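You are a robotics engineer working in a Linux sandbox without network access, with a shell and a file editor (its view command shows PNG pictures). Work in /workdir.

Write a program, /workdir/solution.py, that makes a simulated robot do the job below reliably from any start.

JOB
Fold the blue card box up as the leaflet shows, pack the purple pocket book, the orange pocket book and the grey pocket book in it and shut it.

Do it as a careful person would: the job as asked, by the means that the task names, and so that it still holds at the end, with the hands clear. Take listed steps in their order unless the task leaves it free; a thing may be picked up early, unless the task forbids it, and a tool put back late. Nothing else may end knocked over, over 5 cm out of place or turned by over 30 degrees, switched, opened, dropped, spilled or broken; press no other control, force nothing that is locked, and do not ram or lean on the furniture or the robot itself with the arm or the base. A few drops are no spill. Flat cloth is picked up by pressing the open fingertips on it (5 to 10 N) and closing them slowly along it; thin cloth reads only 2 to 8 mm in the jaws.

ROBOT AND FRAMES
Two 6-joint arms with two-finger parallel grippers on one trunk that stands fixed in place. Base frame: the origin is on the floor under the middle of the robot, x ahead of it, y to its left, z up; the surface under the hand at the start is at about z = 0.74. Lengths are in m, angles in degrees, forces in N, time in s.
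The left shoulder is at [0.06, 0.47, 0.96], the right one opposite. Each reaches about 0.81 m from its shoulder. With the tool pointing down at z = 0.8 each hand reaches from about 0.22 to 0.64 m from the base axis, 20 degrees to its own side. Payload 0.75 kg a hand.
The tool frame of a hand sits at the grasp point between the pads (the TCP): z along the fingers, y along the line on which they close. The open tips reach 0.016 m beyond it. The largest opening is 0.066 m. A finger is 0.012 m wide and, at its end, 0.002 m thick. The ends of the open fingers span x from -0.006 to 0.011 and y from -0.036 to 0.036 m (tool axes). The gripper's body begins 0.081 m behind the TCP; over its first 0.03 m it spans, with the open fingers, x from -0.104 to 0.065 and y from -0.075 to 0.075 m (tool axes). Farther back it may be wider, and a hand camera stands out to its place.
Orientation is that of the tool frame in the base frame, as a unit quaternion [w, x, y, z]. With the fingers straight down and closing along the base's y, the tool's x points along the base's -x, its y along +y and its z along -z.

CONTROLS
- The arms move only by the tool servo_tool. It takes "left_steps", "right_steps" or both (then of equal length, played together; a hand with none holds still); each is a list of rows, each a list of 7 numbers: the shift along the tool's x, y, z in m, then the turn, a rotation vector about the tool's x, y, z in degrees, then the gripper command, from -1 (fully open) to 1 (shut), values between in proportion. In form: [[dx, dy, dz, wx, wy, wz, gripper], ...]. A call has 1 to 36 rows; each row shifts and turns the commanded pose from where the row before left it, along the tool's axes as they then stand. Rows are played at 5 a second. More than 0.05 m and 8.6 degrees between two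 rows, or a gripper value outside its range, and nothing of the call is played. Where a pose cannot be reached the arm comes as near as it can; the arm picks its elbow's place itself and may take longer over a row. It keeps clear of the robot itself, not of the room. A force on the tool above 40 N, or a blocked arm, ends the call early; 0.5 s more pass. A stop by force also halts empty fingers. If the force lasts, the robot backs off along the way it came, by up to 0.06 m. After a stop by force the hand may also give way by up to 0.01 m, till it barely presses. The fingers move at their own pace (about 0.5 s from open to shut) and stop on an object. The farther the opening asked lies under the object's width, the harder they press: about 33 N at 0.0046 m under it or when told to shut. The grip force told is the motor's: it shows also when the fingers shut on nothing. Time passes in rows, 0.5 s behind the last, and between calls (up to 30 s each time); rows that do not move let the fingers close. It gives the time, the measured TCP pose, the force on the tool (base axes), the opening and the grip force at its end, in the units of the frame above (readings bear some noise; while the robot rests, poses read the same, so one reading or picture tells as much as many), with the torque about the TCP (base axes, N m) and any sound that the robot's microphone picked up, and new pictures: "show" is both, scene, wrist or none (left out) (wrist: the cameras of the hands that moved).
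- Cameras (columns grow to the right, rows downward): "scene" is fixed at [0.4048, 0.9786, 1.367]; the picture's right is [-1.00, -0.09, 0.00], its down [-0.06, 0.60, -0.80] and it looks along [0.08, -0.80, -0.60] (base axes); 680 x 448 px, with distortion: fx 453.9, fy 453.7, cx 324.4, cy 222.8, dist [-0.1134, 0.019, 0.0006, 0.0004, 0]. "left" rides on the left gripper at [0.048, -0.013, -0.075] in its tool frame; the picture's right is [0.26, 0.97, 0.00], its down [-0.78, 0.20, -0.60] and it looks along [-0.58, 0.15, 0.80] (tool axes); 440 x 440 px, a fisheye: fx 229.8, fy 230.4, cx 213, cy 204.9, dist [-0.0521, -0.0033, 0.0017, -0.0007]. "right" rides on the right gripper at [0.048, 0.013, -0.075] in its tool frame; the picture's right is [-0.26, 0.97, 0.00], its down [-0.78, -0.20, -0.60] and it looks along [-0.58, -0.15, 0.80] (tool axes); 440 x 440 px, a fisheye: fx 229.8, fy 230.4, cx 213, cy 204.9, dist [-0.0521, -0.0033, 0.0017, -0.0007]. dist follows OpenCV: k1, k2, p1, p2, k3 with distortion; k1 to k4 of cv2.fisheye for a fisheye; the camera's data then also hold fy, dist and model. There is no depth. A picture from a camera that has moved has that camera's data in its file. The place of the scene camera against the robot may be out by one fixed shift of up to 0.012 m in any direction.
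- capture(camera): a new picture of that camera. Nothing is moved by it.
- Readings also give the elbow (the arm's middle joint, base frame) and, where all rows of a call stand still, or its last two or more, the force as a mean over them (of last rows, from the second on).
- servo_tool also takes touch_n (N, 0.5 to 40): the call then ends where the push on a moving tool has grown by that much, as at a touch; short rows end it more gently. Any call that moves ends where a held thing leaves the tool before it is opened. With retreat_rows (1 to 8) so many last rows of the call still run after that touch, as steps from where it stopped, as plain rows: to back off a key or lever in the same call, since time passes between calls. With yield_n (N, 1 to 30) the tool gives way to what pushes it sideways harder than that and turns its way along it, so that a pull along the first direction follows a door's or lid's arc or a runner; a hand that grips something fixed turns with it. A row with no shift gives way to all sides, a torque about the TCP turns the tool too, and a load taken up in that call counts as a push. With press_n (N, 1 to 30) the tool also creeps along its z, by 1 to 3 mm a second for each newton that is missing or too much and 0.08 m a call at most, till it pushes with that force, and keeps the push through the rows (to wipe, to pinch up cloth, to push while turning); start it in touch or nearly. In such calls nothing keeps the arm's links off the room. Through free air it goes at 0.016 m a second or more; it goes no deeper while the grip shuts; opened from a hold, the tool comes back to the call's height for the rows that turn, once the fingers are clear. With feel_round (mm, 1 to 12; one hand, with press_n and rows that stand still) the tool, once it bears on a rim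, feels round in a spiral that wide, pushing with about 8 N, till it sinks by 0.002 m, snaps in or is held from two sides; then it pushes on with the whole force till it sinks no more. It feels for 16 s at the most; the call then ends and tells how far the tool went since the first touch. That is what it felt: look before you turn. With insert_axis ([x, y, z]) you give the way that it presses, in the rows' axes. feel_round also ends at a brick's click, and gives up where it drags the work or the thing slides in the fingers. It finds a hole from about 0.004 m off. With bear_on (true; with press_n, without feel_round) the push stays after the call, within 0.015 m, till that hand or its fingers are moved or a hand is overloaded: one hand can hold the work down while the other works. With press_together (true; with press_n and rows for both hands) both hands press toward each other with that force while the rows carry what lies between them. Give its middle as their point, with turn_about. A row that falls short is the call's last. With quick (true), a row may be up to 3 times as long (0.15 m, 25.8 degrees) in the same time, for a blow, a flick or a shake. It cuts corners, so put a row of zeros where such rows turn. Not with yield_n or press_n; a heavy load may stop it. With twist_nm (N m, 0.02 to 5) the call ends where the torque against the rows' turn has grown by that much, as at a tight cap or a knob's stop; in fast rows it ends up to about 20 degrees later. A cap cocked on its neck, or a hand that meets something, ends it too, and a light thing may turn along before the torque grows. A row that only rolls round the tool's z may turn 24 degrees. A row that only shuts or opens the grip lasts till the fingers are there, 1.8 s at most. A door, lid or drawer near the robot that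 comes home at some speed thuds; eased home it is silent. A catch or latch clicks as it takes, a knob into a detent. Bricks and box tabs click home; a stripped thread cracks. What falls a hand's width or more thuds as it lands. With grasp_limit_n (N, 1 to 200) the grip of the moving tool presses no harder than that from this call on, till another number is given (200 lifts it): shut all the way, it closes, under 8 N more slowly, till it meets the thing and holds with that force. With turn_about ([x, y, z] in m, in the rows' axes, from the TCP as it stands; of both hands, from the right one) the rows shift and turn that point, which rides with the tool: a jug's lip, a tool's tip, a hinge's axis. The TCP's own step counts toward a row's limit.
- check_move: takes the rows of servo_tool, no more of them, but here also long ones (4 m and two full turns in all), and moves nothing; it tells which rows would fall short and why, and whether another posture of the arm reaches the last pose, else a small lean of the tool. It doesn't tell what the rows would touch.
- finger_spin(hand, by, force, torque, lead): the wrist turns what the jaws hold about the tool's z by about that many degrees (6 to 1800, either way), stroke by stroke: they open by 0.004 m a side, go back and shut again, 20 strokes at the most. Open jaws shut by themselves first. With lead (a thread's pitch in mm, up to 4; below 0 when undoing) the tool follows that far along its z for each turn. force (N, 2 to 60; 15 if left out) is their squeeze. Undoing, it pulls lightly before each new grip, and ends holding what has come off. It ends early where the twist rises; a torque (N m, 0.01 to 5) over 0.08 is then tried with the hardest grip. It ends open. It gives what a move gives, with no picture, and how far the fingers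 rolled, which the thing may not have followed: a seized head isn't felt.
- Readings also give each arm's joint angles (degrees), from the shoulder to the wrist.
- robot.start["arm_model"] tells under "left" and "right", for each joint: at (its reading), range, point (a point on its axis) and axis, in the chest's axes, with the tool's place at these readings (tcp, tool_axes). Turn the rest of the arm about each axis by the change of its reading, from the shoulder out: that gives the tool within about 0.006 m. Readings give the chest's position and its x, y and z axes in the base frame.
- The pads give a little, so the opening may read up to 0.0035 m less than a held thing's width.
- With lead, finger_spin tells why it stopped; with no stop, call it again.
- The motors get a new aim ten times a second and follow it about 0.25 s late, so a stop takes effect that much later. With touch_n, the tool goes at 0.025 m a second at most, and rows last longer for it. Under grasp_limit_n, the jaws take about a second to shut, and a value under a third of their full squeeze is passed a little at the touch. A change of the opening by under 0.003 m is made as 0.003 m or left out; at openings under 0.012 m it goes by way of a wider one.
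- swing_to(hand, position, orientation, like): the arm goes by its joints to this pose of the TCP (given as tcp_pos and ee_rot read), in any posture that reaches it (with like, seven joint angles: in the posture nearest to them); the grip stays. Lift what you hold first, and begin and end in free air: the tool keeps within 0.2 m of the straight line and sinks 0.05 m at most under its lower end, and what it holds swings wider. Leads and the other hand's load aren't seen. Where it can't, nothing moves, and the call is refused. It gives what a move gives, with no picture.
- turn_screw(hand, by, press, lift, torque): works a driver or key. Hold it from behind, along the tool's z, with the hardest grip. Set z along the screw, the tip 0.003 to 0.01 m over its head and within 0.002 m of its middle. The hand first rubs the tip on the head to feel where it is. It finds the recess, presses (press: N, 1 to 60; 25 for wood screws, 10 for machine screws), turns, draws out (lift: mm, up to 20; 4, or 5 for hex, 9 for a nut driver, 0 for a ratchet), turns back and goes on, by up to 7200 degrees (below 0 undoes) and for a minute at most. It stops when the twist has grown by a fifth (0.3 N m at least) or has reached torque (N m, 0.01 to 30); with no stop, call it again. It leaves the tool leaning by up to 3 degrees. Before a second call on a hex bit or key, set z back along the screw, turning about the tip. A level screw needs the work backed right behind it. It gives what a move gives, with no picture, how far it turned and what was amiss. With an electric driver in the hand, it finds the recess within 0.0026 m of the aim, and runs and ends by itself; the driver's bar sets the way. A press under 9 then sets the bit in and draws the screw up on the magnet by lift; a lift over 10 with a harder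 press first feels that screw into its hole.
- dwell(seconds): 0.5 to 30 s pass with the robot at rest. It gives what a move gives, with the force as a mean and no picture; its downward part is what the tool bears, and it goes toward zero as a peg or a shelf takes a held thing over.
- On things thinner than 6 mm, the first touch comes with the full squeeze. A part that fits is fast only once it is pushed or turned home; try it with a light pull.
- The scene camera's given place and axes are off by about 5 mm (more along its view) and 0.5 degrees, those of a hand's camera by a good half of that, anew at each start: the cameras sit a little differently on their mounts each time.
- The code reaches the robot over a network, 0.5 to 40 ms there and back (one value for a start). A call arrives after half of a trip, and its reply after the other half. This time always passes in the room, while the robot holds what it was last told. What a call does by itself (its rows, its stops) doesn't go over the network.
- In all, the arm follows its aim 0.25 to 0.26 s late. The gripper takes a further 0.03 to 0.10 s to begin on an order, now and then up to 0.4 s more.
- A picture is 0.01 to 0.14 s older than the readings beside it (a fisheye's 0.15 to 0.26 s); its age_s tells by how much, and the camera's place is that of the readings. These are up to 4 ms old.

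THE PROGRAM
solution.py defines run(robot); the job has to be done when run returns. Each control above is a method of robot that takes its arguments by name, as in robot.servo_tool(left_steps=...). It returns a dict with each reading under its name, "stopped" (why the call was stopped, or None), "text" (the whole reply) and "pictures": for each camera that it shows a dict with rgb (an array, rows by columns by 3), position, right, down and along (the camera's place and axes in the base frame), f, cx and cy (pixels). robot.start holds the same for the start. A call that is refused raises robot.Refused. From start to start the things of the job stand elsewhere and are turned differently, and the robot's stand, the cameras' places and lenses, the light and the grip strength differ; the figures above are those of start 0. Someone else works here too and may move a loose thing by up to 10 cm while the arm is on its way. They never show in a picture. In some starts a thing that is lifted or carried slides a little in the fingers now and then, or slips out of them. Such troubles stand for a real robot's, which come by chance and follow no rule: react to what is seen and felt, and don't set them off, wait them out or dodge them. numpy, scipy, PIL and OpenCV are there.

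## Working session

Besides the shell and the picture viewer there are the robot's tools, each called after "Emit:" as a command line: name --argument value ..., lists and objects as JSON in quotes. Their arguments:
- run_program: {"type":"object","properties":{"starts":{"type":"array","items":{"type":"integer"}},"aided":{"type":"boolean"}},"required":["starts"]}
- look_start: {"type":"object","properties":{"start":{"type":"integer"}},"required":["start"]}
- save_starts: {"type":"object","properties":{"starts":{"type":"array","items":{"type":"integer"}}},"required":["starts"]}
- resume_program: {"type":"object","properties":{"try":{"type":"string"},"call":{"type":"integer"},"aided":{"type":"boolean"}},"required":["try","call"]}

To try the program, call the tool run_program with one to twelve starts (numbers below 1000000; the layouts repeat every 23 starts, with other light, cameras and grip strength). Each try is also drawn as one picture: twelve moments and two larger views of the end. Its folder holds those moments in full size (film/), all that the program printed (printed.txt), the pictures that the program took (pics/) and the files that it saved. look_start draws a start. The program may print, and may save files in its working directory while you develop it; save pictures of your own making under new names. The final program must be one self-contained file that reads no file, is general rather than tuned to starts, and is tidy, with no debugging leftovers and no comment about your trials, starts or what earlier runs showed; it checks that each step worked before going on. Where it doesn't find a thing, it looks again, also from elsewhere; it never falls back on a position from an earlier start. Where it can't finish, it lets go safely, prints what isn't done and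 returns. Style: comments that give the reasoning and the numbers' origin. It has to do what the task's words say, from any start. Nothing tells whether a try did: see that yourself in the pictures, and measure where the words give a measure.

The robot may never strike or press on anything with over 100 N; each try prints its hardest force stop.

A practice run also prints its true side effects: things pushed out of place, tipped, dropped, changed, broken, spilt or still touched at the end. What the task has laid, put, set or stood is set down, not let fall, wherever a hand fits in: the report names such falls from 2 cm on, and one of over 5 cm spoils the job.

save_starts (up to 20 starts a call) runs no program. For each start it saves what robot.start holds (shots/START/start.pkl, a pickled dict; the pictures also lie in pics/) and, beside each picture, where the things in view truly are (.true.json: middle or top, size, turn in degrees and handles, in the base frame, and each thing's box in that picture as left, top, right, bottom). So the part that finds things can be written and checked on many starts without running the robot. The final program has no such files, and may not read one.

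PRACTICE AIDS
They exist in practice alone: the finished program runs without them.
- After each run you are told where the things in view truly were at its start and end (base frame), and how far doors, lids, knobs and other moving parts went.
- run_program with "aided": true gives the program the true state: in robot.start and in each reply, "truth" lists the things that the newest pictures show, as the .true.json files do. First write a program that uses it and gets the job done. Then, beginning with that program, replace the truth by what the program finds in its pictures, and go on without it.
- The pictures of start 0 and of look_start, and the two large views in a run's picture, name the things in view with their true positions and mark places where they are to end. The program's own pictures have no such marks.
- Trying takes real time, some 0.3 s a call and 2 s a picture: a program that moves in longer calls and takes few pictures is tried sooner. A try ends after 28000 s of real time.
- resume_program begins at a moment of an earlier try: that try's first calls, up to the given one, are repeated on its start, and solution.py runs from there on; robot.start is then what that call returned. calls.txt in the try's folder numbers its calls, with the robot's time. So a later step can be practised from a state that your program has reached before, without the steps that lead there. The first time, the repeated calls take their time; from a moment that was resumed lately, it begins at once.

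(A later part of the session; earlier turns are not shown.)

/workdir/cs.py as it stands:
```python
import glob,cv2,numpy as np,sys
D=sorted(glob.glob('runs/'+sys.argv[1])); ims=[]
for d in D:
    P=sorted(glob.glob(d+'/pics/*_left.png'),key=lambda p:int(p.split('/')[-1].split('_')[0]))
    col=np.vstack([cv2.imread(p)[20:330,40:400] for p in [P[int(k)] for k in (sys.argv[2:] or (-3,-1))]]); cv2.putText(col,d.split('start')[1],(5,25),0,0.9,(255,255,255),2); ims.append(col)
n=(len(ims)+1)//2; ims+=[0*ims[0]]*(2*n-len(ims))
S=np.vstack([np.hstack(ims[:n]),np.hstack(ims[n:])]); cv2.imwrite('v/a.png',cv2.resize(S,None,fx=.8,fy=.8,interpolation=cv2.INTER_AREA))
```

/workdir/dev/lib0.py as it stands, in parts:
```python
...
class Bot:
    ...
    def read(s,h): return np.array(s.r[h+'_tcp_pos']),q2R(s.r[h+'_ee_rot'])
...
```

```bash
cd /workdir && sed -n 1,220p src/45_books.py
```

```text
# ----------------------------------------------------------------------------------------- books

# A book's frame lies in the middle of its underside, with y along its long side.
BOOK = vec(54, 82, 17)
BOOK_CORNERS = np.array([(-1, -1, 0), (1, -1, 0), (1, 1, 0), (-1, 1, 0)]) * BOOK / 2
BOOK_SEEN = 0.48    # about halfway between the scores of a book and of the bare table
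PACKING_ORDER = ("purple", "orange", "grey")
# Redness and blueness of each thing, as Camera.tint gives them in the hand cameras' pictures.
TINTS = {"wood": (0, 0), "card": (0, 1.02), "purple": (0.83, 0.56), "orange": (0.3, -0.12), "grey": (0, 0.49)}


def colour_masks(tint):
    """Which pixels show which thing. The fingers and the fisheye's rim are black and show none."""
    distance = [np.linalg.norm(tint[..., :2] - t, axis=-1) for t in TINTS.values()]
    nearest = np.where((tint[..., 2] > -1.2) | (tint[..., 1] > 0.95), np.argmin(distance, 0), len(TINTS))
    return {name: nearest == n for n, name in enumerate([*TINTS, "none"])}


def edges_in(view, step):
    """The edges in a plan view as complex numbers: twice the direction across them is the phase, and
    the size is near 1 wherever the brightness changes by more than half a percent a millimetre."""
    rows, columns = np.gradient(cv2.GaussianBlur(np.log(view[..., 1] + 10), (0, 0), 1 / step), step)
    slope = (columns + 1j * rows) * cv2.erode((view.sum(-1) > 25).astype(np.uint8), np.ones((7, 7)))
    return slope ** 2 / (np.abs(slope) ** 2 + 0.005 ** 2)


def match_book(strips, step, yaws, worst):
    """The book-sized rectangle with the best sides: its score, its middle in mm from the images' corner, its yaw.

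    `strips` lists images, each with a range of distances out from a side; the side scores the sum of their
    means there. Edges count if they run along it. The worst side has the share `worst` of the score."""
    half = int(70 / step)
    grid = np.moveaxis(np.mgrid[-half:half + 1, -half:half + 1][::-1], 0, -1) * step
    best = (-np.inf, None, None)

    def side_score(normal, distance, length):
        out, along = np.moveaxis(grid @ rot_z(normal)[:2, :2] - (distance, 0), -1, 0)
        total = 0
        for image, low, high in strips:
            if np.iscomplexobj(image):
                image = image.real * cos(2 * normal) + image.imag * sin(2 * normal)
            shape = np.clip(0.5 + np.min([out - low, high - out, length / 2 - 2 - np.abs(along)], 0) / step, 0, 1)
            total += cv2.matchTemplate(image.astype(np.float32), (shape / shape.sum()).astype(np.float32), cv2.TM_CCORR)
        return total

    for yaw in yaws:
        sides = np.array([side_score(yaw + 90 * n, BOOK[n % 2] / 2, BOOK[1 - n % 2]) for n in range(4)])
        score = worst * sides.min(0) + (1 - worst) * sides.mean(0)
        row, column = np.unravel_index(np.argmax(score), score.shape)
        if score[row, column] > best[0]:
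            best = (score[row, column], (vec(column, row) + half) * step, yaw)
    return best


def find_book(camera, colour, frame, reach):
    """The pose of a book that lies on a frame's xy plane, within reach of its origin, and a score.

    The score is near 1 for a whole book in plain view and about 0 where there is none."""
    def contrast(cover, tint, rim, band):
        # What the fingers hide may or may not be cover, so it counts against the rectangle either way.
        hidden = tint[..., 2] < -1.85
        return [(np.where(hidden, 0.3, cover), *rim), (-np.where(hidden, 0.5, cover), *band)]

    columns, rows = 2 * (np.broadcast_to(reach, 2) + 72) // 3
    top, low = frame @ up(BOOK[2]), -1.5 * vec(columns, rows)
    view = camera.plan_view(top, low - 0.75, -low - 1, 1.5)
    tint = camera.tint(view)
    if colour == "orange":
        # In strong light this cover is hardly redder than the wood, so its four sharp sides count most.
        warm = (tint[..., 1] < 0.25) & (tint[..., 2] > -1.1)
        red_to_green = (view[..., 0] + 5) / (view[..., 1] + 5) * camera.wood[1] / camera.wood[0]
        redder = warm * np.clip(1.5 * np.log(red_to_green), -0.15, 0.35)
        strips = [(1.1 * edges_in(view, 1.5), -6, 2), (redder - 0.8 * ~warm, -12, -1), (-redder, 4, 10)]
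    else:
        unlike = np.linalg.norm(tint[..., :2] - TINTS[colour], axis=-1) / np.linalg.norm(TINTS[colour])
        strips = contrast(np.clip(1.5 * (1 - unlike), 0, 1.1), tint, (-12, 0), (4, 10))
    strips = [(image.reshape(rows, 2, columns, 2).mean((1, 3)), *limits) for image, *limits in strips]
    score, spot, yaw = match_book(strips, 3.0, np.arange(0, 180, 9), 0.7)
    # Once more and finely, with this cover's very colour, which tells it from its darker spine.
    low = low + spot - 79
    view = camera.plan_view(top, low, low + 158.5, 1.0)
    tint = camera.tint(view)
    cover = np.exp(-(((tint - np.median(tint[55:104, 55:104], (0, 1))) / (0.2, 0.25, 0.35)) ** 2).sum(-1))
    strips = contrast(cover, tint, (-7, 0), (0, 7)) + [(2 * edges_in(view, 1.0), -7, 1.5)]
    _, spot, yaw = match_book(strips, 1.0, yaw + np.arange(-12, 12.1, 1.5), 0)
    return frame @ pose(rot_z(yaw), (*(low + spot), 0)), score
```

```bash
cd /workdir && diff v/final_h.py v/final_i.py; grep -n "colour_masks" -r src | head -30; python3 cs.py '135*'
```

```text
226c226
<         self.mount = self.given_mount
---
>         self.mount, self.gains = self.given_mount, white_balance(picture)
487c487
<         camera = Camera(reply["pictures"][self.name])
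---
>         camera = Camera(reply["pictures"][self.name], self.gains)
517,518c517,518
<     def __init__(self, picture):
<         self.rgb = self.raw = np.asarray(picture["rgb"], np.float32)
---
>     def __init__(self, picture, gains=1):
>         self.rgb = self.raw = np.multiply(picture["rgb"], gains).astype(np.float32)
575a576,586
> 
> 
> def white_balance(picture):
>     """Gains for a camera's red, green and blue that tone down a strong colour cast, judged by the table."""
>     view = Camera(picture).plan_view(on_table(0, 0, 0), (280, -500), (700, 400), 10)
>     wood = blueness(view[(view.sum(-1) > 200) & (blueness(view) < 0.1)])
>     if len(wood) < 100:
>         return np.ones(3)
>     # Beyond this range the card or the wood would pass for grey. Blueness is about a third of log(blue / red).
>     excess = np.median(wood) - np.clip(np.median(wood), -0.36, -0.2)
>     return np.exp(1.5 * excess * vec(1, 0, -1))
src/45_books.py:12:def colour_masks(tint):
src/50_survey.py:37:        masks = colour_masks(camera.tint(view))
src/50_survey.py:154:            masks, eye = colour_masks(tint), camera.pose[:3, 3]
```

View /workdir/v/a.png

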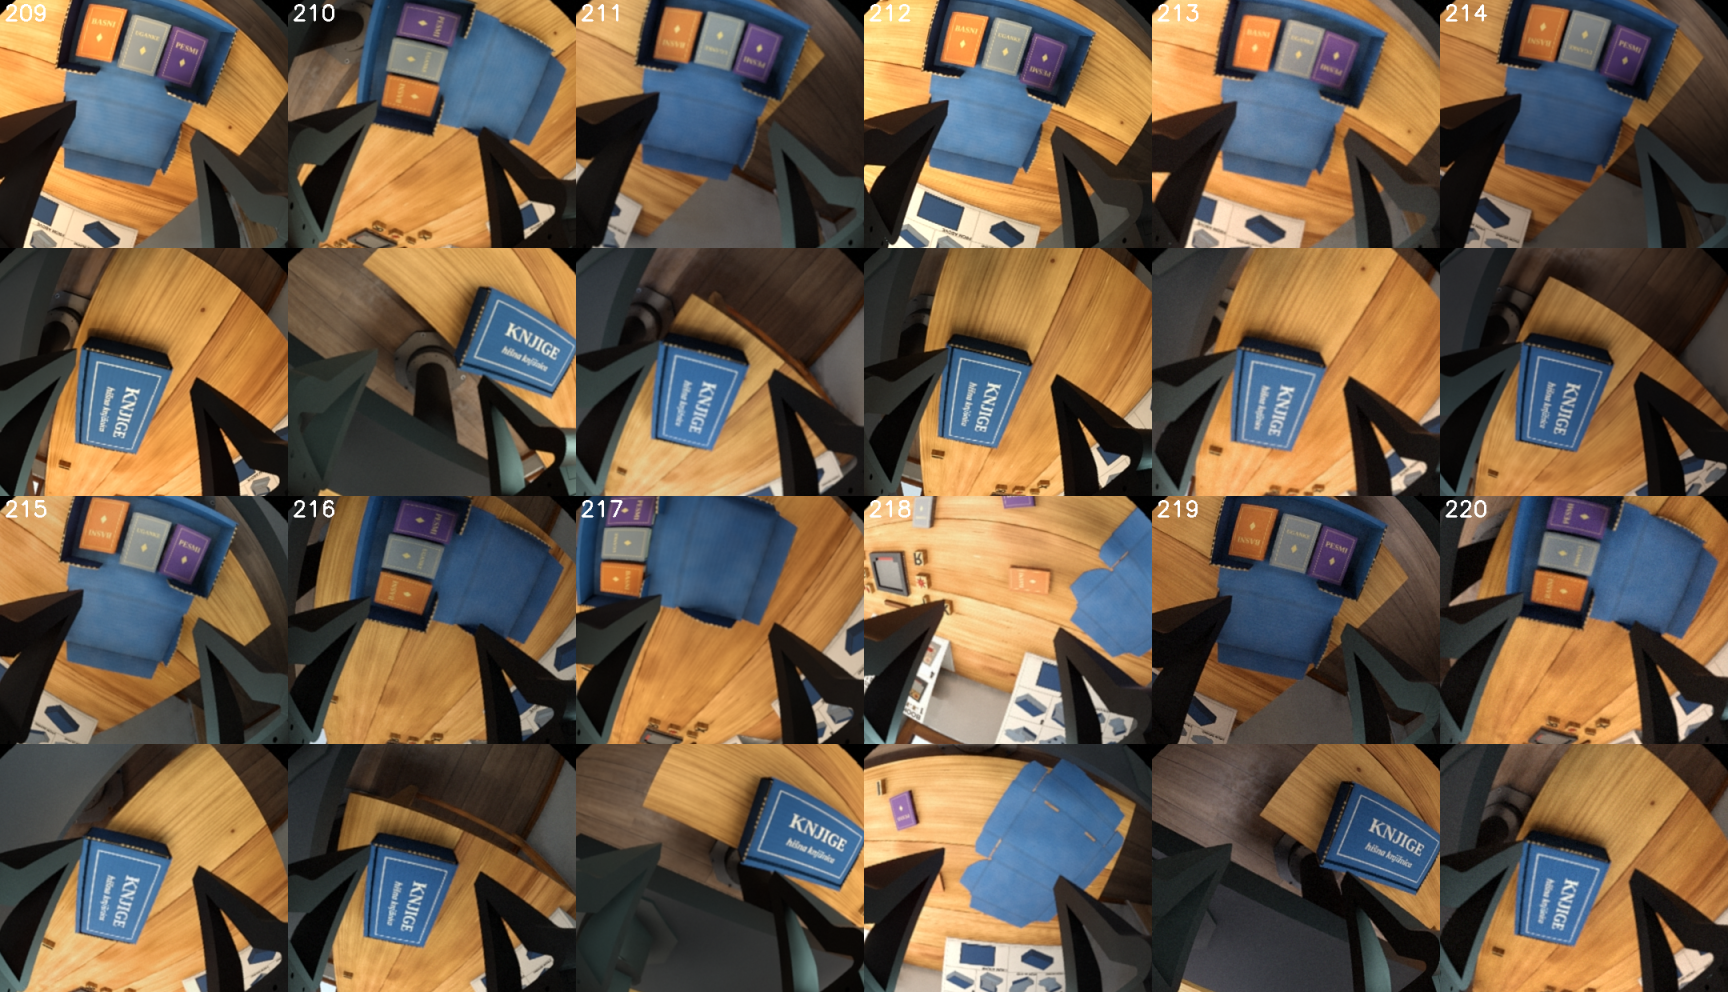

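```bash
cd /workdir && sed -n 1,75p src/50_survey.py; sed -n 135,185p src/50_survey.py; ls -t *.py v/*.py dev/*.py | head -12
```

```text
# ----------------------------------------------------------------------- the box as it is folded

# Points along the rim of each panel's inner face, and points 1 mm farther along the rim.
RIMS = {name: np.array([points, points + np.cross(Z, normals)])
        for name, panel in PANELS.items() for points, normals in [edge_samples(np.array(panel[3]), 4.0)]}


def faces(box, eye, move):
    """For each panel, what takes its inner face to the face turned to the eye; cut edges are not blue."""
    frames = {name: move @ box.frame(name) for name in PANELS}
    return {name: T if apply(inverse(T), eye)[2] > 0 else T @ up(-CARD) for name, T in frames.items()}


def cast(points, eye):
    """Where points appear on the table's plane, z = 0, when seen from `eye`."""
    return eye + (points - eye) * (eye[2] / np.maximum(eye[2] - points[..., 2:], 0.2 * eye[2]))


def silhouette(box, eye, low, size, step, move=np.eye(4)):
    """The box's outline on the table's plane as a mask."""
    mask = np.zeros((size, size), np.uint8)
    for name, T in faces(box, eye, move).items():
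        cells = (cast(apply(T, [(x, y, CARD) for x, y in PANELS[name][3]]), eye)[:, :2] - low) / step
        cv2.fillConvexPoly(mask, cv2.convexHull(np.round(cells * 16).astype(np.int32)), 1, shift=4)
    return mask


def match_box(camera, box, loose, reach, turn):
    """The place, and the angles of the `loose` creases, whose outline best covers the blue.

    Also returns the share of the blue that this explains."""
    step, half = 2.5, 340.0
    low, size, margin = vec(-half, 50 - half), int(2 * half / step), int(reach / step)

    def evidence(margin):
        view = camera.plan_view(box.place, low - margin * step, low + (size + margin - 0.5) * step, step)
        masks = colour_masks(camera.tint(view))
        return masks["card"].astype(np.float32) - masks["wood"], apply(inverse(box.place), camera.pose[:3, 3])

    for _ in range(2 if loose else 1):
        (blue, eye), best = evidence(margin), (-np.inf, None)
        for yaw in np.arange(-turn, turn + 1, 2):
            turned = about(50 * Y, rot_z(yaw))
            mask = silhouette(box, eye, low, size, step, turned)
            score = cv2.matchTemplate(blue, mask.astype(np.float32), cv2.TM_CCORR)
            row, column = np.unravel_index(np.argmax(score), score.shape)
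            if score[row, column] > best[0]:
                best = (score[row, column], pose(p=vec(column - margin, row - margin, 0) * step) @ turned)
        box = Box(box.place @ best[1], box.angles)
        (blue, eye), margin, turn = evidence(0), 6, 2
        for name, angles in loose.items():
            # Of angles that look alike, the one nearest to what is expected wins.
            cost = cv2.contourArea(hull(PANELS[name][3])) / 2500
            box = max((box.folded({name: a}) for a in angles), key=lambda other: (
                (blue * silhouette(other, eye, low, size, step)).sum()
                - cost * abs(other.angles[name] - box.angles[name])))
    mask = silhouette(box, eye, low, size, step)
    near = cv2.dilate(mask, np.ones((21, 21))) > 0
    wrong = ((blue < 0) & (mask > 0)).sum() + ((blue > 0) & near & (mask == 0)).sum()
    return box, 1 - (wrong + 50) / (((blue > 0) & near).sum() + 50)


def fit_box(camera, box, loose):
    """Refine the place and the folded creases on the box's outline against the table.

    Also returns the number of edge points that agree with the result."""
    names = [name for name in PANELS if box.angles[name] or name in loose]
    # How far the rough match may be out: about two of its steps.
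    doubt = vec(5, 5, 2, *(8 if name in loose else 2 for name in names))
    camera = camera.placed(inverse(box.place) @ camera.pose)
    eye, low = camera.pose[:3, 3], vec(-400, -350)

    def model(x):
        return box.folded({name: box.angles[name] + a for name, a in zip(names, x[3:])}), pose(rot_z(x[2]), (*x[:2], 0))

        sums, fronts, lefts = np.histogram2d(*(cells @ outwards).T, 400, weights=evidence)
        taken = sums.cumsum(0).cumsum(1)
        i, j = np.unravel_index(np.argmax(taken), taken.shape)
        if taken[i, j] > best[0]:
            corners = [(fronts[i + 1] - a, lefts[j + 1] - b) for a in (0, 1000) for b in (0, 1500)]
            best = (taken[i, j], hull(corners @ outwards.T))
    return best[1]


class Table:
    """A map of where the table is, and where it is bare."""
    STEP, LOW, HIGH = 3.0, vec(100, -700), vec(900, 900)

    def __init__(self, cameras, blank, books):
        bare = seen = evidence = 0
        cells = np.stack(np.meshgrid(*(np.arange(a, b, self.STEP) for a, b in zip(self.LOW, self.HIGH))), -1)
        for camera in cameras:
            view = camera.plan_view(on_table(0, 0, 0), self.LOW, self.HIGH, self.STEP)
            tint = camera.tint(view)
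            masks, eye = colour_masks(tint), camera.pose[:3, 3]
            steep = np.linalg.norm(cells - eye[:2], axis=-1) < 1.3 * (eye[2] - TABLE)
            # Dark planks look orange. Wooden things differ from the table only in being lighter or darker.
            shade = np.clip(tint[..., 2] * 80 + 128, 0, 255).astype(np.uint8)
            odd = ~(masks["wood"] | masks["orange"]) | (cv2.absdiff(shade, cv2.medianBlur(shade, 21)) > 16)
            # Seams and knots in the wood are too thin to fill much of a 15 mm square.
            odd = cv2.blur(odd.astype(np.float32), (5, 5)) > 0.35
            valid = steep & (cv2.dilate(masks["none"].astype(np.uint8), np.ones((5, 5))) == 0)
            bare, seen = bare + (valid & ~odd), seen + valid
            # The floor is wooden too, but has at most half of the table's excess of red over blue.
            # The blank tells nothing either way, since it may hang over the edge.
            warmth = (view[..., 0] - view[..., 2]) / (camera.wood[0] - camera.wood[2])
            evidence = evidence + (valid & ~masks["card"]) * np.clip(warmth - 0.6, -0.2, 0.2)
        self.top = find_top(cells[seen > 0], evidence[seen > 0] / seen[seen > 0])
        _, things, sizes, _ = cv2.connectedComponentsWithStats((bare <= 0.5 * seen).astype(np.uint8))
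        # Specks of under 30 cells are half the size of the smallest block.
        self.lay_out((things == 0) | (sizes[things, cv2.CC_STAT_AREA] < 30), blank, books)

    def lay_out(self, free, blank, books):
        """Mark where the table is `free` but for the job's own things, and the `air` over which the box may hang."""
        self.free, air = free.astype(np.uint8), np.ones(free.shape, np.uint8)
        outline = apply(blank, np.c_[OUTLINE, np.zeros(len(OUTLINE))])
        for thing in [outline] + [apply(book, BOOK_CORNERS) for book in books]:
            self.paint(self.free, thing, 1, 21)
        self.paint(air, self.top, 0, 0)
        self.free[air > 0] = 0
        # The edge is blurred by a centimetre in the map, and must not pass for a thing on the table.
        self.air = cv2.dilate(air, np.ones((11, 11)))

    def paint(self, image, points, value, margin):
        polygon = ((hull(points) - self.LOW) / self.STEP).astype(np.int32)
        cv2.fillConvexPoly(image, polygon, value)
g3.py
g1.py
g2.py
solution.py
dev/f5.py
v/final_i.py
w3.py
w2.py
o7.py
w1.py
o6.py
o5.py
```

```bash
cd /workdir && grep -n '"grey": (' src/45_books.py && cat g3.py | head -60
```

```text
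9:TINTS = {"wood": (0, 0), "card": (0, 1.02), "purple": (0.83, 0.56), "orange": (0.3, -0.12), "grey": (0, 0.49)}
exec(open('g2.py').read().split("if __name__")[0])
import sys
def show(name,f):
    r=np.array([(score(o,f),o[0],o[1]>210) for o in D]); s=name
    for forced in (0,1):
        a=r[r[:,2]==forced]; s+='  | pos %s neg %s'%(np.sort(a[a[:,1]==1,0])[:3],np.sort(a[a[:,1]==0,0])[::-1][:3])
    print(s,flush=True)
F=[('now',lambda t:np.clip(1.5*(1-un(t)),0,1.1)),('w.5',lambda t:np.clip(1.5*(1-un(t,0.5)),0,1.1)),('g-.1,.49',lambda t:np.clip(1.5*(1-un(t,1,(-0.1,0.49))),0,1.1)),
('g-.1,.52',lambda t:np.clip(1.5*(1-un(t,1,(-0.1,0.52))),0,1.1)),('g-.07,.52',lambda t:np.clip(1.5*(1-un(t,1,(-0.07,0.52))),0,1.1)),('g-.13,.52',lambda t:np.clip(1.5*(1-un(t,1,(-0.13,0.52))),0,1.1))]
for f in F[int(sys.argv[1])::2]: show(*f)
```

```bash
cd /workdir && sed -i 's/"grey": (0, 0.49)}/"grey": (-0.11, 0.5)}/' src/45_books.py && grep -n '"grey": (' src/45_books.py && python3 fin.py && cp solution.py v/final_j.py && cp -r src v/src_ctx21j && diff v/final_i.py solution.py; grep -n -E "say\(|\.rep\(|\.mark\(|check_box|check_book|truth|open\(" solution.py; python3 -c "import ast;ast.parse(open('solution.py').read());import solution;print('ok')"; awk 'length>120' solution.py | wc -l
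```

```text
9:TINTS = {"wood": (0, 0), "card": (0, 1.02), "purple": (0.83, 0.56), "orange": (0.3, -0.12), "grey": (-0.11, 0.5)}
2355 lines; (120, 0) (130, 0) (140, 0) (150, 0)
832c832
< TINTS = {"wood": (0, 0), "card": (0, 1.02), "purple": (0.83, 0.56), "orange": (0.3, -0.12), "grey": (0, 0.49)}
---
> TINTS = {"wood": (0, 0), "card": (0, 1.02), "purple": (0.83, 0.56), "orange": (0.3, -0.12), "grey": (-0.11, 0.5)}
ok
0
```

Emit:
run_program --starts '[221,222,223,224,225,226,227,228,229,230,231,232]'

```text
start 221: the program ran to its end; ended at 1695 s after 991 calls; force stops 0; side effects: none; picture: runs/139_start221/film.png
truly, at the start (base frame, m): blue card box middle [0.425, 0.301, 0.741], turned 73.0 degrees; purple pocket book middle [0.338, 0.038, 0.748], turned 99.0 degrees; blue card box inside top [0.424, 0.301, 0.743], turned 73.0 degrees; orange pocket book middle [0.564, -0.091, 0.748], turned -144.0 degrees; grey pocket book middle [0.414, -0.266, 0.748], turned 4.0 degrees; blue card box front wall middle [0.51, 0.276, 0.741], turned to -0.0 degrees (shut 90.0, open 0.0); blue card box wall top middle [0.536, 0.268, 0.741], turned to -0.0 degrees (shut 90.0, open 0.0); blue card box inner wall middle [0.562, 0.26, 0.741], turned to -0.0 degrees (shut 90.0, open 0.0); blue card box left side middle [0.388, 0.176, 0.741], turned to 0.0 degrees (shut 90.0, open 0.0); blue card box back wall middle [0.341, 0.326, 0.741], turned to -0.0 degrees (shut 90.0, open 0.0); blue card box left front ear middle [0.474, 0.15, 0.741], turned to -0.0 degrees (shut 90.0, open 0.0); blue card box right side middle [0.462, 0.426, 0.741], turned to 0.0 degrees (shut 90.0, open 0.0); letter i block middle [0.303, -0.101, 0.752], turned -78.0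 degrees; blue card box right front ear middle [0.549, 0.4, 0.741], turned to -0.0 degrees (shut 90.0, open 0.0); blue card box left back ear middle [0.304, 0.201, 0.741], turned to 0.0 degrees (shut 90.0, open 0.0); blue card box right back ear middle [0.378, 0.451, 0.741], turned to 0.0 degrees (shut 90.0, open 0.0)
truly, at the end (base frame, m): blue card box inside top [0.318, 0.235, 0.743], turned -65.0 degrees; blue card box left lid wing middle [0.278, 0.329, 0.771], turned to 90.4 degrees (shut 90.0, open 0.0); blue card box left side middle [0.272, 0.331, 0.766], turned to 90.9 degrees (shut 90.0, open 0.0); blue card box lid middle [0.323, 0.238, 0.789], turned to 92.9 degrees (shut 90.0, open 0.0); blue card box back wall middle [0.376, 0.262, 0.766], turned to 87.4 degrees (shut 90.0, open 0.0); blue card box wall top middle [0.261, 0.209, 0.789], turned to 94.0 degrees (shut 90.0, open 0.0); blue card box lid flap middle [0.269, 0.213, 0.769], turned to 86.4 degrees (shut 90.0, open 0.0); blue card box inner wall middle [0.265, 0.211, 0.765], turned to 85.4 degrees (shut 90.0, open 0.0); blue card box front wall middle [0.258, 0.208, 0.766], turned to 89.4 degrees (shut 90.0, open 0.0); blue card box right lid wing middle [0.364, 0.143, 0.771], turned to 88.2 degrees (shut 90.0, open 0.0); blue card box right side middle [0.361, 0.138, 0.766], turned to 89.7 degrees (shut 90.0, open 0.0)
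truly, parts that move: blue card box front wall turns from 90 (shut) to 0 (open) degrees: -0 at the start, -0.1 to 90.5 on the way, 89.4 at the end; blue card box wall top turns from 90 (shut) to 0 (open) degrees: -0 at the start, -0 to 141.4 on the way, 94 at the end; blue card box inner wall turns from 90 (shut) to 0 (open) degrees: -0 at the start, -1.1 to 109.8 on the way, 85.4 at the end; blue card box left side turns from 90 (shut) to 0 (open) degrees: 0 at the start, 0 to 158.6 on the way, 90.9 at the end; blue card box back wall turns from 90 (shut) to 0 (open) degrees: -0 at the start, -0.6 to 90.5 on the way, 87.4 at the end; blue card box left front ear turns from 90 (shut) to 0 (open) degrees: -0 at the start, -71.1 to 150.7 on the way, 89.6 at the end; blue card box right side turns from 90 (shut) to 0 (open) degrees: 0 at the start, 0 to 158.1 on the way, 89.7 at the end; blue card box right front ear turns from 90 (shut) to 0 (open) degrees: -0 at the start, -69.6 to 151.5 on the way, 89.6 at the end

start 222: the program ran to its end; ended at 1832 s after 1039 calls; force stops 0; side effects: none; picture: runs/139_start222/film.png
truly, at the start (base frame, m): blue card box middle [0.377, 0.317, 0.741], turned -68.0 degrees; purple pocket book middle [0.536, -0.058, 0.748], turned -52.0 degrees; blue card box inside top [0.378, 0.318, 0.743], turned -68.0 degrees; orange pocket book middle [0.344, -0.131, 0.748], turned -32.0 degrees; grey pocket book middle [0.377, 0.072, 0.748], turned -61.0 degrees; blue card box back wall middle [0.459, 0.35, 0.741], turned to -0.0 degrees (shut 90.0, open 0.0); blue card box lid middle [0.536, 0.381, 0.741], turned to -0.0 degrees (shut 90.0, open 0.0); blue card box right back ear middle [0.507, 0.228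, 0.741], turned to 0.0 degrees (shut 90.0, open 0.0); blue card box right lid wing middle [0.583, 0.27, 0.741], turned to 0.0 degrees (shut 90.0, open 0.0); blue card box right side middle [0.425, 0.196, 0.741], turned to 0.0 degrees (shut 90.0, open 0.0); letter i block middle [0.295, -0.025, 0.752], turned -82.0 degrees; blue card box lid flap middle [0.609, 0.41, 0.741], turned to 0.0 degrees (shut 90.0, open 0.0); blue card box left back ear middle [0.41, 0.471, 0.741], turned to 0.0 degrees (shut 90.0, open 0.0); blue card box left lid wing middle [0.494, 0.493, 0.741], turned to 0.0 degrees (shut 90.0, open 0.0); blue card box front wall middle [0.295, 0.284, 0.741], turned to -0.0 degrees (shut 90.0, open 0.0); blue card box left side middle [0.328, 0.439, 0.741], turned to 0.0 degrees (shut 90.0, open 0.0)
truly, at the end (base frame, m): blue card box inside top [0.343, 0.229, 0.743], turned -83.0 degrees; blue card box left lid wing middle [0.333, 0.331, 0.771], turned to 89.2 degrees (shut 90.0, open 0.0); blue card box left side middle [0.328, 0.334, 0.766], turned to 90.5 degrees (shut 90.0, open 0.0); blue card box wall top middle [0.281, 0.221, 0.789], turned to 94.9 degrees (shut 90.0, open 0.0); blue card box lid middle [0.348, 0.23, 0.789], turned to 93.3 degrees (shut 90.0, open 0.0); blue card box lid flap middle [0.289, 0.222, 0.768], turned to 86.3 degrees (shut 90.0, open 0.0); blue card box inner wall middle [0.285, 0.222, 0.765], turned to 84.2 degrees (shut 90.0, open 0.0); blue card box front wall middle [0.277, 0.221, 0.766], turned to 89.4 degrees (shut 90.0, open 0.0); blue card box back wall middle [0.406, 0.237, 0.766], turned to 87.4 degrees (shut 90.0, open 0.0); blue card box right lid wing middle [0.358, 0.129, 0.771], turned to 92.2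 degrees (shut 90.0, open 0.0); blue card box right side middle [0.354, 0.123, 0.766], turned to 89.8 degrees (shut 90.0, open 0.0); iron type frame middle [0.592, -0.328, 0.75], turned -91.0 degrees
truly, parts that move: blue card box back wall turns from 90 (shut) to 0 (open) degrees: -0 at the start, -0.8 to 90.5 on the way, 87.4 at the end; blue card box lid turns from 90 (shut) to 0 (open) degrees: -0 at the start, -0.2 to 93.3 on the way, 93.3 at the end; blue card box right back ear turns from 90 (shut) to 0 (open) degrees: 0 at the start, -70.5 to 152.1 on the way, 89.4 at the end; blue card box right lid wing turns from 90 (shut) to 0 (open) degrees: 0 at the start, 0 to 158.5 on the way, 92.2 at the end; blue card box right side turns from 90 (shut) to 0 (open) degrees: 0 at the start, 0 to 158.4 on the way, 89.8 at the end; blue card box lid flap turns from 90 (shut) to 0 (open) degrees: 0 at the start, 0 to 107 on the way, 86.3 at the end; blue card box left back ear turns from 90 (shut) to 0 (open) degrees: 0 at the start, -65 to 151.6 on the way, 89.4 at the end; blue card box left lid wing turns from 90 (shut) to 0 (open) degrees: 0 at the start, 0 to 156 on the way, 89.2 at the end

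start 223: the program ran to its end; ended at 1536 s after 901 calls; force stops 0; side effects: none; picture: runs/139_start223/film.png
truly, at the start (base frame, m): blue card box middle [0.428, 0.298, 0.741], turned -71.0 degrees; purple pocket book middle [0.341, 0.031, 0.748], turned 13.0 degrees; blue card box inside top [0.43, 0.299, 0.743], turned -71.0 degrees; orange pocket book middle [0.505, 0.063, 0.748], turned -110.0 degrees; grey pocket book middle [0.333, -0.239, 0.748], turned -87.0 degrees; letter i block middle [0.279, -0.06, 0.752], turned -82.0 degrees; blue card box front wall middle [0.344, 0.27, 0.741], turned to -0.0 degrees (shut 90.0, open 0.0); blue card box wall top middle [0.318, 0.262, 0.741], turned to -0.0 degrees (shut 90.0, open 0.0); blue card box left front ear middle [0.301, 0.393, 0.741], turned to -0.0 degrees (shut 90.0, open 0.0); blue card box inner wall middle [0.293, 0.253, 0.741], turned to -0.0 degrees (shut 90.0, open 0.0); blue card box left side middle [0.386, 0.422, 0.741], turned to 0.0 degrees (shut 90.0, open 0.0); blue card box right front ear middle [0.384, 0.146, 0.741], turned to -0.0 degrees (shut 90.0, open 0.0); blue card box back wall middle [0.512, 0.326, 0.741], turned to -0.0 degrees (shut 90.0, open 0.0); blue card box left back ear middle [0.47, 0.45, 0.741], turned to 0.0 degrees (shut 90.0, open 0.0); blue card box right side middle [0.47, 0.174, 0.741], turned to 0.0 degrees (shut 90.0, open 0.0); blue card box right back ear middle [0.553, 0.202, 0.741], turned to 0.0 degrees (shut 90.0, open 0.0)
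truly, at the end (base frame, m): blue card box inside top [0.341, 0.208, 0.743], turned -71.0 degrees; blue card box left lid wing middle [0.311, 0.305, 0.768], turned to 90.8 degrees (shut 90.0, open 0.0); blue card box left side middle [0.305, 0.308, 0.766], turned to 90.7 degrees (shut 90.0, open 0.0); blue card box lid middle [0.346, 0.21, 0.786], turned to 95.6 degrees (shut 90.0, open 0.0); blue card box wall top middle [0.282, 0.188, 0.789], turned to 94.9 degrees (shut 90.0, open 0.0); blue card box back wall middle [0.401, 0.229, 0.766], turned to 87.6 degrees (shut 90.0, open 0.0); blue card box inner wall middle [0.285, 0.189, 0.765], turned to 84.8 degrees (shut 90.0, open 0.0); blue card box lid flap middle [0.29, 0.19, 0.763], turned to 83.3 degrees (shut 90.0, open 0.0); blue card box front wall middle [0.279, 0.186, 0.766], turned to 89.5 degrees (shut 90.0, open 0.0); iron type frame middle [0.574, -0.365, 0.75], turned -91.0 degrees
truly, parts that move: blue card box front wall turns from 90 (shut) to 0 (open) degrees: -0 at the start, -0.1 to 90.5 on the way, 89.5 at the end; blue card box wall top turns from 90 (shut) to 0 (open) degrees: -0 at the start, -0 to 140 on the way, 94.9 at the end; blue card box left front ear turns from 90 (shut) to 0 (open) degrees: -0 at the start, -69.1 to 150.3 on the way, 89.6 at the end; blue card box inner wall turns from 90 (shut) to 0 (open) degrees: -0 at the start, -1.2 to 108.8 on the way, 84.8 at the end; blue card box left side turns from 90 (shut) to 0 (open) degrees: 0 at the start, 0 to 157.9 on the way, 90.7 at the end; blue card box right front ear turns from 90 (shut) to 0 (open) degrees: -0 at the start, -72.9 to 151.5 on the way, 89.6 at the end; blue card box back wall turns from 90 (shut) to 0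 (open) degrees: -0 at the start, -0.6 to 90.5 on the way, 87.6 at the end; blue card box left back ear turns from 90 (shut) to 0 (open) degrees: 0 at the start, -69 to 148.9 on the way, 89.5 at the end

start 224: the program ran to its end; ended at 1657 s after 969 calls; force stops 0; side effects: none; picture: runs/139_start224/film.png
truly, at the start (base frame, m): blue card box middle [0.417, 0.372, 0.741], turned -91.0 degrees; purple pocket book middle [0.361, 0.101, 0.748], turned -139.0 degrees; blue card box inside top [0.418, 0.372, 0.743], turned -91.0 degrees; orange pocket book middle [0.441, -0.141, 0.748], turned -100.0 degrees; grey pocket book middle [0.461, 0.009, 0.748], turned -170.0 degrees; letter i block middle [0.307, -0.075, 0.752], turned -76.0 degrees; blue card box left front ear middle [0.329, 0.504, 0.741], turned to -0.0 degrees (shut 90.0, open 0.0); blue card box left side middle [0.419, 0.503, 0.741], turned to 0.0 degrees (shut 90.0, open 0.0); blue card box front wall middle [0.328, 0.374, 0.741], turned to -0.0 degrees (shut 90.0, open 0.0); blue card box wall top middle [0.301, 0.374, 0.741], turned to -0.0 degrees (shut 90.0, open 0.0); blue card box inner wall middle [0.274, 0.374, 0.741], turned to -0.0 degrees (shut 90.0, open 0.0); blue card box left back ear middle [0.506, 0.501, 0.741], turned to 0.0 degrees (shut 90.0, open 0.0); blue card box back wall middle [0.505, 0.371, 0.741], turned to -0.0 degrees (shut 90.0, open 0.0); blue card box right front ear middle [0.325, 0.243, 0.741], turned to -0.0 degrees (shut 90.0, open 0.0); blue card box right side middle [0.415, 0.241, 0.741], turned to 0.0 degrees (shut 90.0, open 0.0); blue card box left lid wing middle [0.593, 0.489, 0.741], turned to 0.0 degrees (shut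 90.0, open 0.0)
truly, at the end (base frame, m): blue card box inside top [0.318, 0.253, 0.743], turned -72.0 degrees; blue card box left lid wing middle [0.289, 0.351, 0.771], turned to 90.1 degrees (shut 90.0, open 0.0); blue card box left side middle [0.284, 0.354, 0.766], turned to 90.1 degrees (shut 90.0, open 0.0); blue card box lid middle [0.324, 0.255, 0.789], turned to 92.9 degrees (shut 90.0, open 0.0); blue card box wall top middle [0.259, 0.234, 0.789], turned to 94.9 degrees (shut 90.0, open 0.0); blue card box back wall middle [0.379, 0.273, 0.766], turned to 87.4 degrees (shut 90.0, open 0.0); blue card box lid flap middle [0.267, 0.236, 0.769], turned to 86.7 degrees (shut 90.0, open 0.0); blue card box inner wall middle [0.262, 0.235, 0.765], turned to 84.2 degrees (shut 90.0, open 0.0); blue card box front wall middle [0.256, 0.233, 0.766], turned to 89.4 degrees (shut 90.0, open 0.0); blue card box right lid wing middle [0.353, 0.157, 0.771], turned to 88.7 degrees (shut 90.0, open 0.0); blue card box right side middle [0.35, 0.151, 0.766], turned to 90.0 degrees (shut 90.0, open 0.0)
truly, parts that move: blue card box left front ear turns from 90 (shut) to 0 (open) degrees: -0 at the start, -56.2 to 148.8 on the way, 89.6 at the end; blue card box left side turns from 90 (shut) to 0 (open) degrees: 0 at the start, 0 to 154.2 on the way, 90.1 at the end; blue card box front wall turns from 90 (shut) to 0 (open) degrees: -0 at the start, -0.1 to 90.5 on the way, 89.4 at the end; blue card box wall top turns from 90 (shut) to 0 (open) degrees: -0 at the start, -0 to 145.7 on the way, 94.9 at the end; blue card box inner wall turns from 90 (shut) to 0 (open) degrees: -0 at the start, -1.1 to 108.4 on the way, 84.2 at the end; blue card box left back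 ear turns from 90 (shut) to 0 (open) degrees: 0 at the start, -56.2 to 152.6 on the way, 89.4 at the end; blue card box back wall turns from 90 (shut) to 0 (open) degrees: -0 at the start, -0.6 to 90.5 on the way, 87.4 at the end; blue card box right front ear turns from 90 (shut) to 0 (open) degrees: -0 at the start, -39.1 to 151.8 on the way, 89.6 at the end

start 225: the program ran to its end; ended at 2104 s after 1272 calls; force stops 0; side effects: none; picture: runs/139_start225/film.png
truly, at the start (base frame, m): blue card box middle [0.409, 0.296, 0.741], turned -115.0 degrees; purple pocket book middle [0.482, 0.013, 0.748], turned 72.0 degrees; blue card box inside top [0.41, 0.295, 0.743], turned -115.0 degrees; orange pocket book middle [0.461, -0.087, 0.748], turned -134.0 degrees; grey pocket book middle [0.306, -0.133, 0.748], turned -102.0 degrees; blue card box back wall middle [0.489, 0.258, 0.741], turned to -0.0 degrees (shut 90.0, open 0.0); blue card box front wall middle [0.329, 0.333, 0.741], turned to -0.0 degrees (shut 90.0, open 0.0); blue card box left side middle [0.464, 0.414, 0.741], turned to 0.0 degrees (shut 90.0, open 0.0); blue card box wall top middle [0.304, 0.345, 0.741], turned to -0.0 degrees (shut 90.0, open 0.0); blue card box left back ear middle [0.544, 0.376, 0.741], turned to 0.0 degrees (shut 90.0, open 0.0); blue card box left front ear middle [0.383, 0.452, 0.741], turned to -0.0 degrees (shut 90.0, open 0.0); blue card box right side middle [0.353, 0.177, 0.741], turned to 0.0 degrees (shut 90.0, open 0.0); blue card box inner wall middle [0.28, 0.356, 0.741], turned to -0.0 degrees (shut 90.0, open 0.0); blue card box lid middle [0.564, 0.223, 0.741], turned to -0.0 degrees (shut 90.0, open 0.0); blue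 card box right back ear middle [0.432, 0.14, 0.741], turned to 0.0 degrees (shut 90.0, open 0.0); blue card box right front ear middle [0.272, 0.216, 0.741], turned to -0.0 degrees (shut 90.0, open 0.0)
truly, at the end (base frame, m): blue card box inside top [0.338, 0.19, 0.743], turned -58.0 degrees; blue card box left lid wing middle [0.287, 0.278, 0.771], turned to 92.5 degrees (shut 90.0, open 0.0); blue card box left side middle [0.281, 0.28, 0.766], turned to 90.9 degrees (shut 90.0, open 0.0); blue card box lid middle [0.342, 0.193, 0.788], turned to 93.6 degrees (shut 90.0, open 0.0); blue card box back wall middle [0.392, 0.223, 0.766], turned to 87.4 degrees (shut 90.0, open 0.0); blue card box wall top middle [0.284, 0.157, 0.789], turned to 94.9 degrees (shut 90.0, open 0.0); iron type frame middle [0.555, -0.359, 0.75], turned -93.0 degrees; blue card box lid flap middle [0.291, 0.162, 0.768], turned to 86.0 degrees (shut 90.0, open 0.0); blue card box inner wall middle [0.288, 0.159, 0.765], turned to 84.2 degrees (shut 90.0, open 0.0); blue card box front wall middle [0.281, 0.156, 0.766], turned to 89.4 degrees (shut 90.0, open 0.0); letter r block middle [0.503, -0.206, 0.752], turned -92.0 degrees
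truly, parts that move: blue card box back wall turns from 90 (shut) to 0 (open) degrees: -0 at the start, -0.6 to 90.5 on the way, 87.4 at the end; blue card box front wall turns from 90 (shut) to 0 (open) degrees: -0 at the start, -0.1 to 90.3 on the way, 89.4 at the end; blue card box left side turns from 90 (shut) to 0 (open) degrees: 0 at the start, 0 to 158.3 on the way, 90.9 at the end; blue card box wall top turns from 90 (shut) to 0 (open) degrees: -0 at the start, -0 to 140.7 on the way, 94.9 at the end; blue card box left back ear turns from 90 (shut) to 0 (open) degrees: 0 at the start, -70.3 to 151.4 on the way, 89.5 at the end; blue card box left front ear turns from 90 (shut) to 0 (open) degrees: -0 at the start, -70.4 to 149.8 on the way, 89.6 at the end; blue card box right side turns from 90 (shut) to 0 (open) degrees: 0 at the start, 0 to 158.1 on the way, 90.7 at the end; blue card box inner wall turns from 90 (shut) to 0 (open) degrees: -0 at the start, -1.2 to 108.4 on the way, 84.2 at the end

start 226: the program ran to its end; ended at 1985 s after 1135 calls; force stops 0; side effects: none; picture: runs/139_start226/film.png
truly, at the start (base frame, m): blue card box middle [0.387, 0.118, 0.741], turned -48.0 degrees; purple pocket book middle [0.559, -0.207, 0.748], turned -47.0 degrees; blue card box inside top [0.389, 0.119, 0.743], turned -48.0 degrees; orange pocket book middle [0.555, -0.081, 0.748], turned -122.0 degrees; grey pocket book middle [0.438, -0.147, 0.748], turned -170.0 degrees; letter i block middle [0.324, -0.253, 0.752], turned -74.0 degrees; blue card box right front ear middle [0.407, -0.039, 0.741], turned to -0.0 degrees (shut 90.0, open 0.0); blue card box left front ear middle [0.233, 0.155, 0.741], turned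 to -0.0 degrees (shut 90.0, open 0.0); blue card box front wall middle [0.322, 0.059, 0.741], turned to -0.0 degrees (shut 90.0, open 0.0); blue card box wall top middle [0.301, 0.041, 0.741], turned to -0.0 degrees (shut 90.0, open 0.0); blue card box inner wall middle [0.281, 0.023, 0.741], turned to -0.0 degrees (shut 90.0, open 0.0); blue card box left side middle [0.3, 0.215, 0.741], turned to 0.0 degrees (shut 90.0, open 0.0); blue card box right side middle [0.475, 0.021, 0.741], turned to 0.0 degrees (shut 90.0, open 0.0); blue card box left back ear middle [0.365, 0.274, 0.741], turned to 0.0 degrees (shut 90.0, open 0.0); blue card box back wall middle [0.453, 0.177, 0.741], turned to -0.0 degrees (shut 90.0, open 0.0); letter r block middle [0.58, -0.374, 0.752], turned -82.0 degrees
truly, at the end (base frame, m): blue card box inside top [0.356, 0.203, 0.743], turned -73.0 degrees; blue card box left lid wing middle [0.329, 0.302, 0.769], turned to 88.0 degrees (shut 90.0, open 0.0); blue card box left side middle [0.323, 0.304, 0.766], turned to 90.3 degrees (shut 90.0, open 0.0); letter i block middle [0.324, -0.253, 0.752], turned -74.0 degrees; blue card box lid middle [0.361, 0.204, 0.787], turned to 94.9 degrees (shut 90.0, open 0.0); blue card box wall top middle [0.296, 0.184, 0.789], turned to 94.7 degrees (shut 90.0, open 0.0); blue card box back wall middle [0.416, 0.221, 0.766], turned to 87.5 degrees (shut 90.0, open 0.0); blue card box lid flap middle [0.304, 0.187, 0.765], turned to 84.5 degrees (shut 90.0, open 0.0); blue card box inner wall middle [0.299, 0.185, 0.765], turned to 84.7 degrees (shut 90.0, open 0.0); blue card box front wall middle [0.293, 0.183, 0.766], turned to 89.4 degrees (shut 90.0, open 0.0); letter r block middle [0.58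, -0.374, 0.752], turned -82.0 degrees
truly, parts that move: blue card box right front ear turns from 90 (shut) to 0 (open) degrees: -0 at the start, -67.7 to 150.5 on the way, 89.6 at the end; blue card box left front ear turns from 90 (shut) to 0 (open) degrees: -0 at the start, -68.1 to 149.8 on the way, 89.6 at the end; blue card box front wall turns from 90 (shut) to 0 (open) degrees: -0 at the start, -0.6 to 90.9 on the way, 89.4 at the end; blue card box wall top turns from 90 (shut) to 0 (open) degrees: -0 at the start, -0 to 134.3 on the way, 94.7 at the end; blue card box inner wall turns from 90 (shut) to 0 (open) degrees: -0 at the start, -0.7 to 110 on the way, 84.7 at the end; blue card box left side turns from 90 (shut) to 0 (open) degrees: 0 at the start, 0 to 157.6 on the way, 90.3 at the end; blue card box right side turns from 90 (shut) to 0 (open) degrees: 0 at the start, 0 to 157.6 on the way, 89.8 at the end; blue card box left back ear turns from 90 (shut) to 0 (open) degrees: 0 at the start, -68.1 to 150.3 on the way, 89.4 at the end

start 227: the program ran to its end; ended at 1604 s after 906 calls; force stops 0; side effects: none; picture: runs/139_start227/film.png
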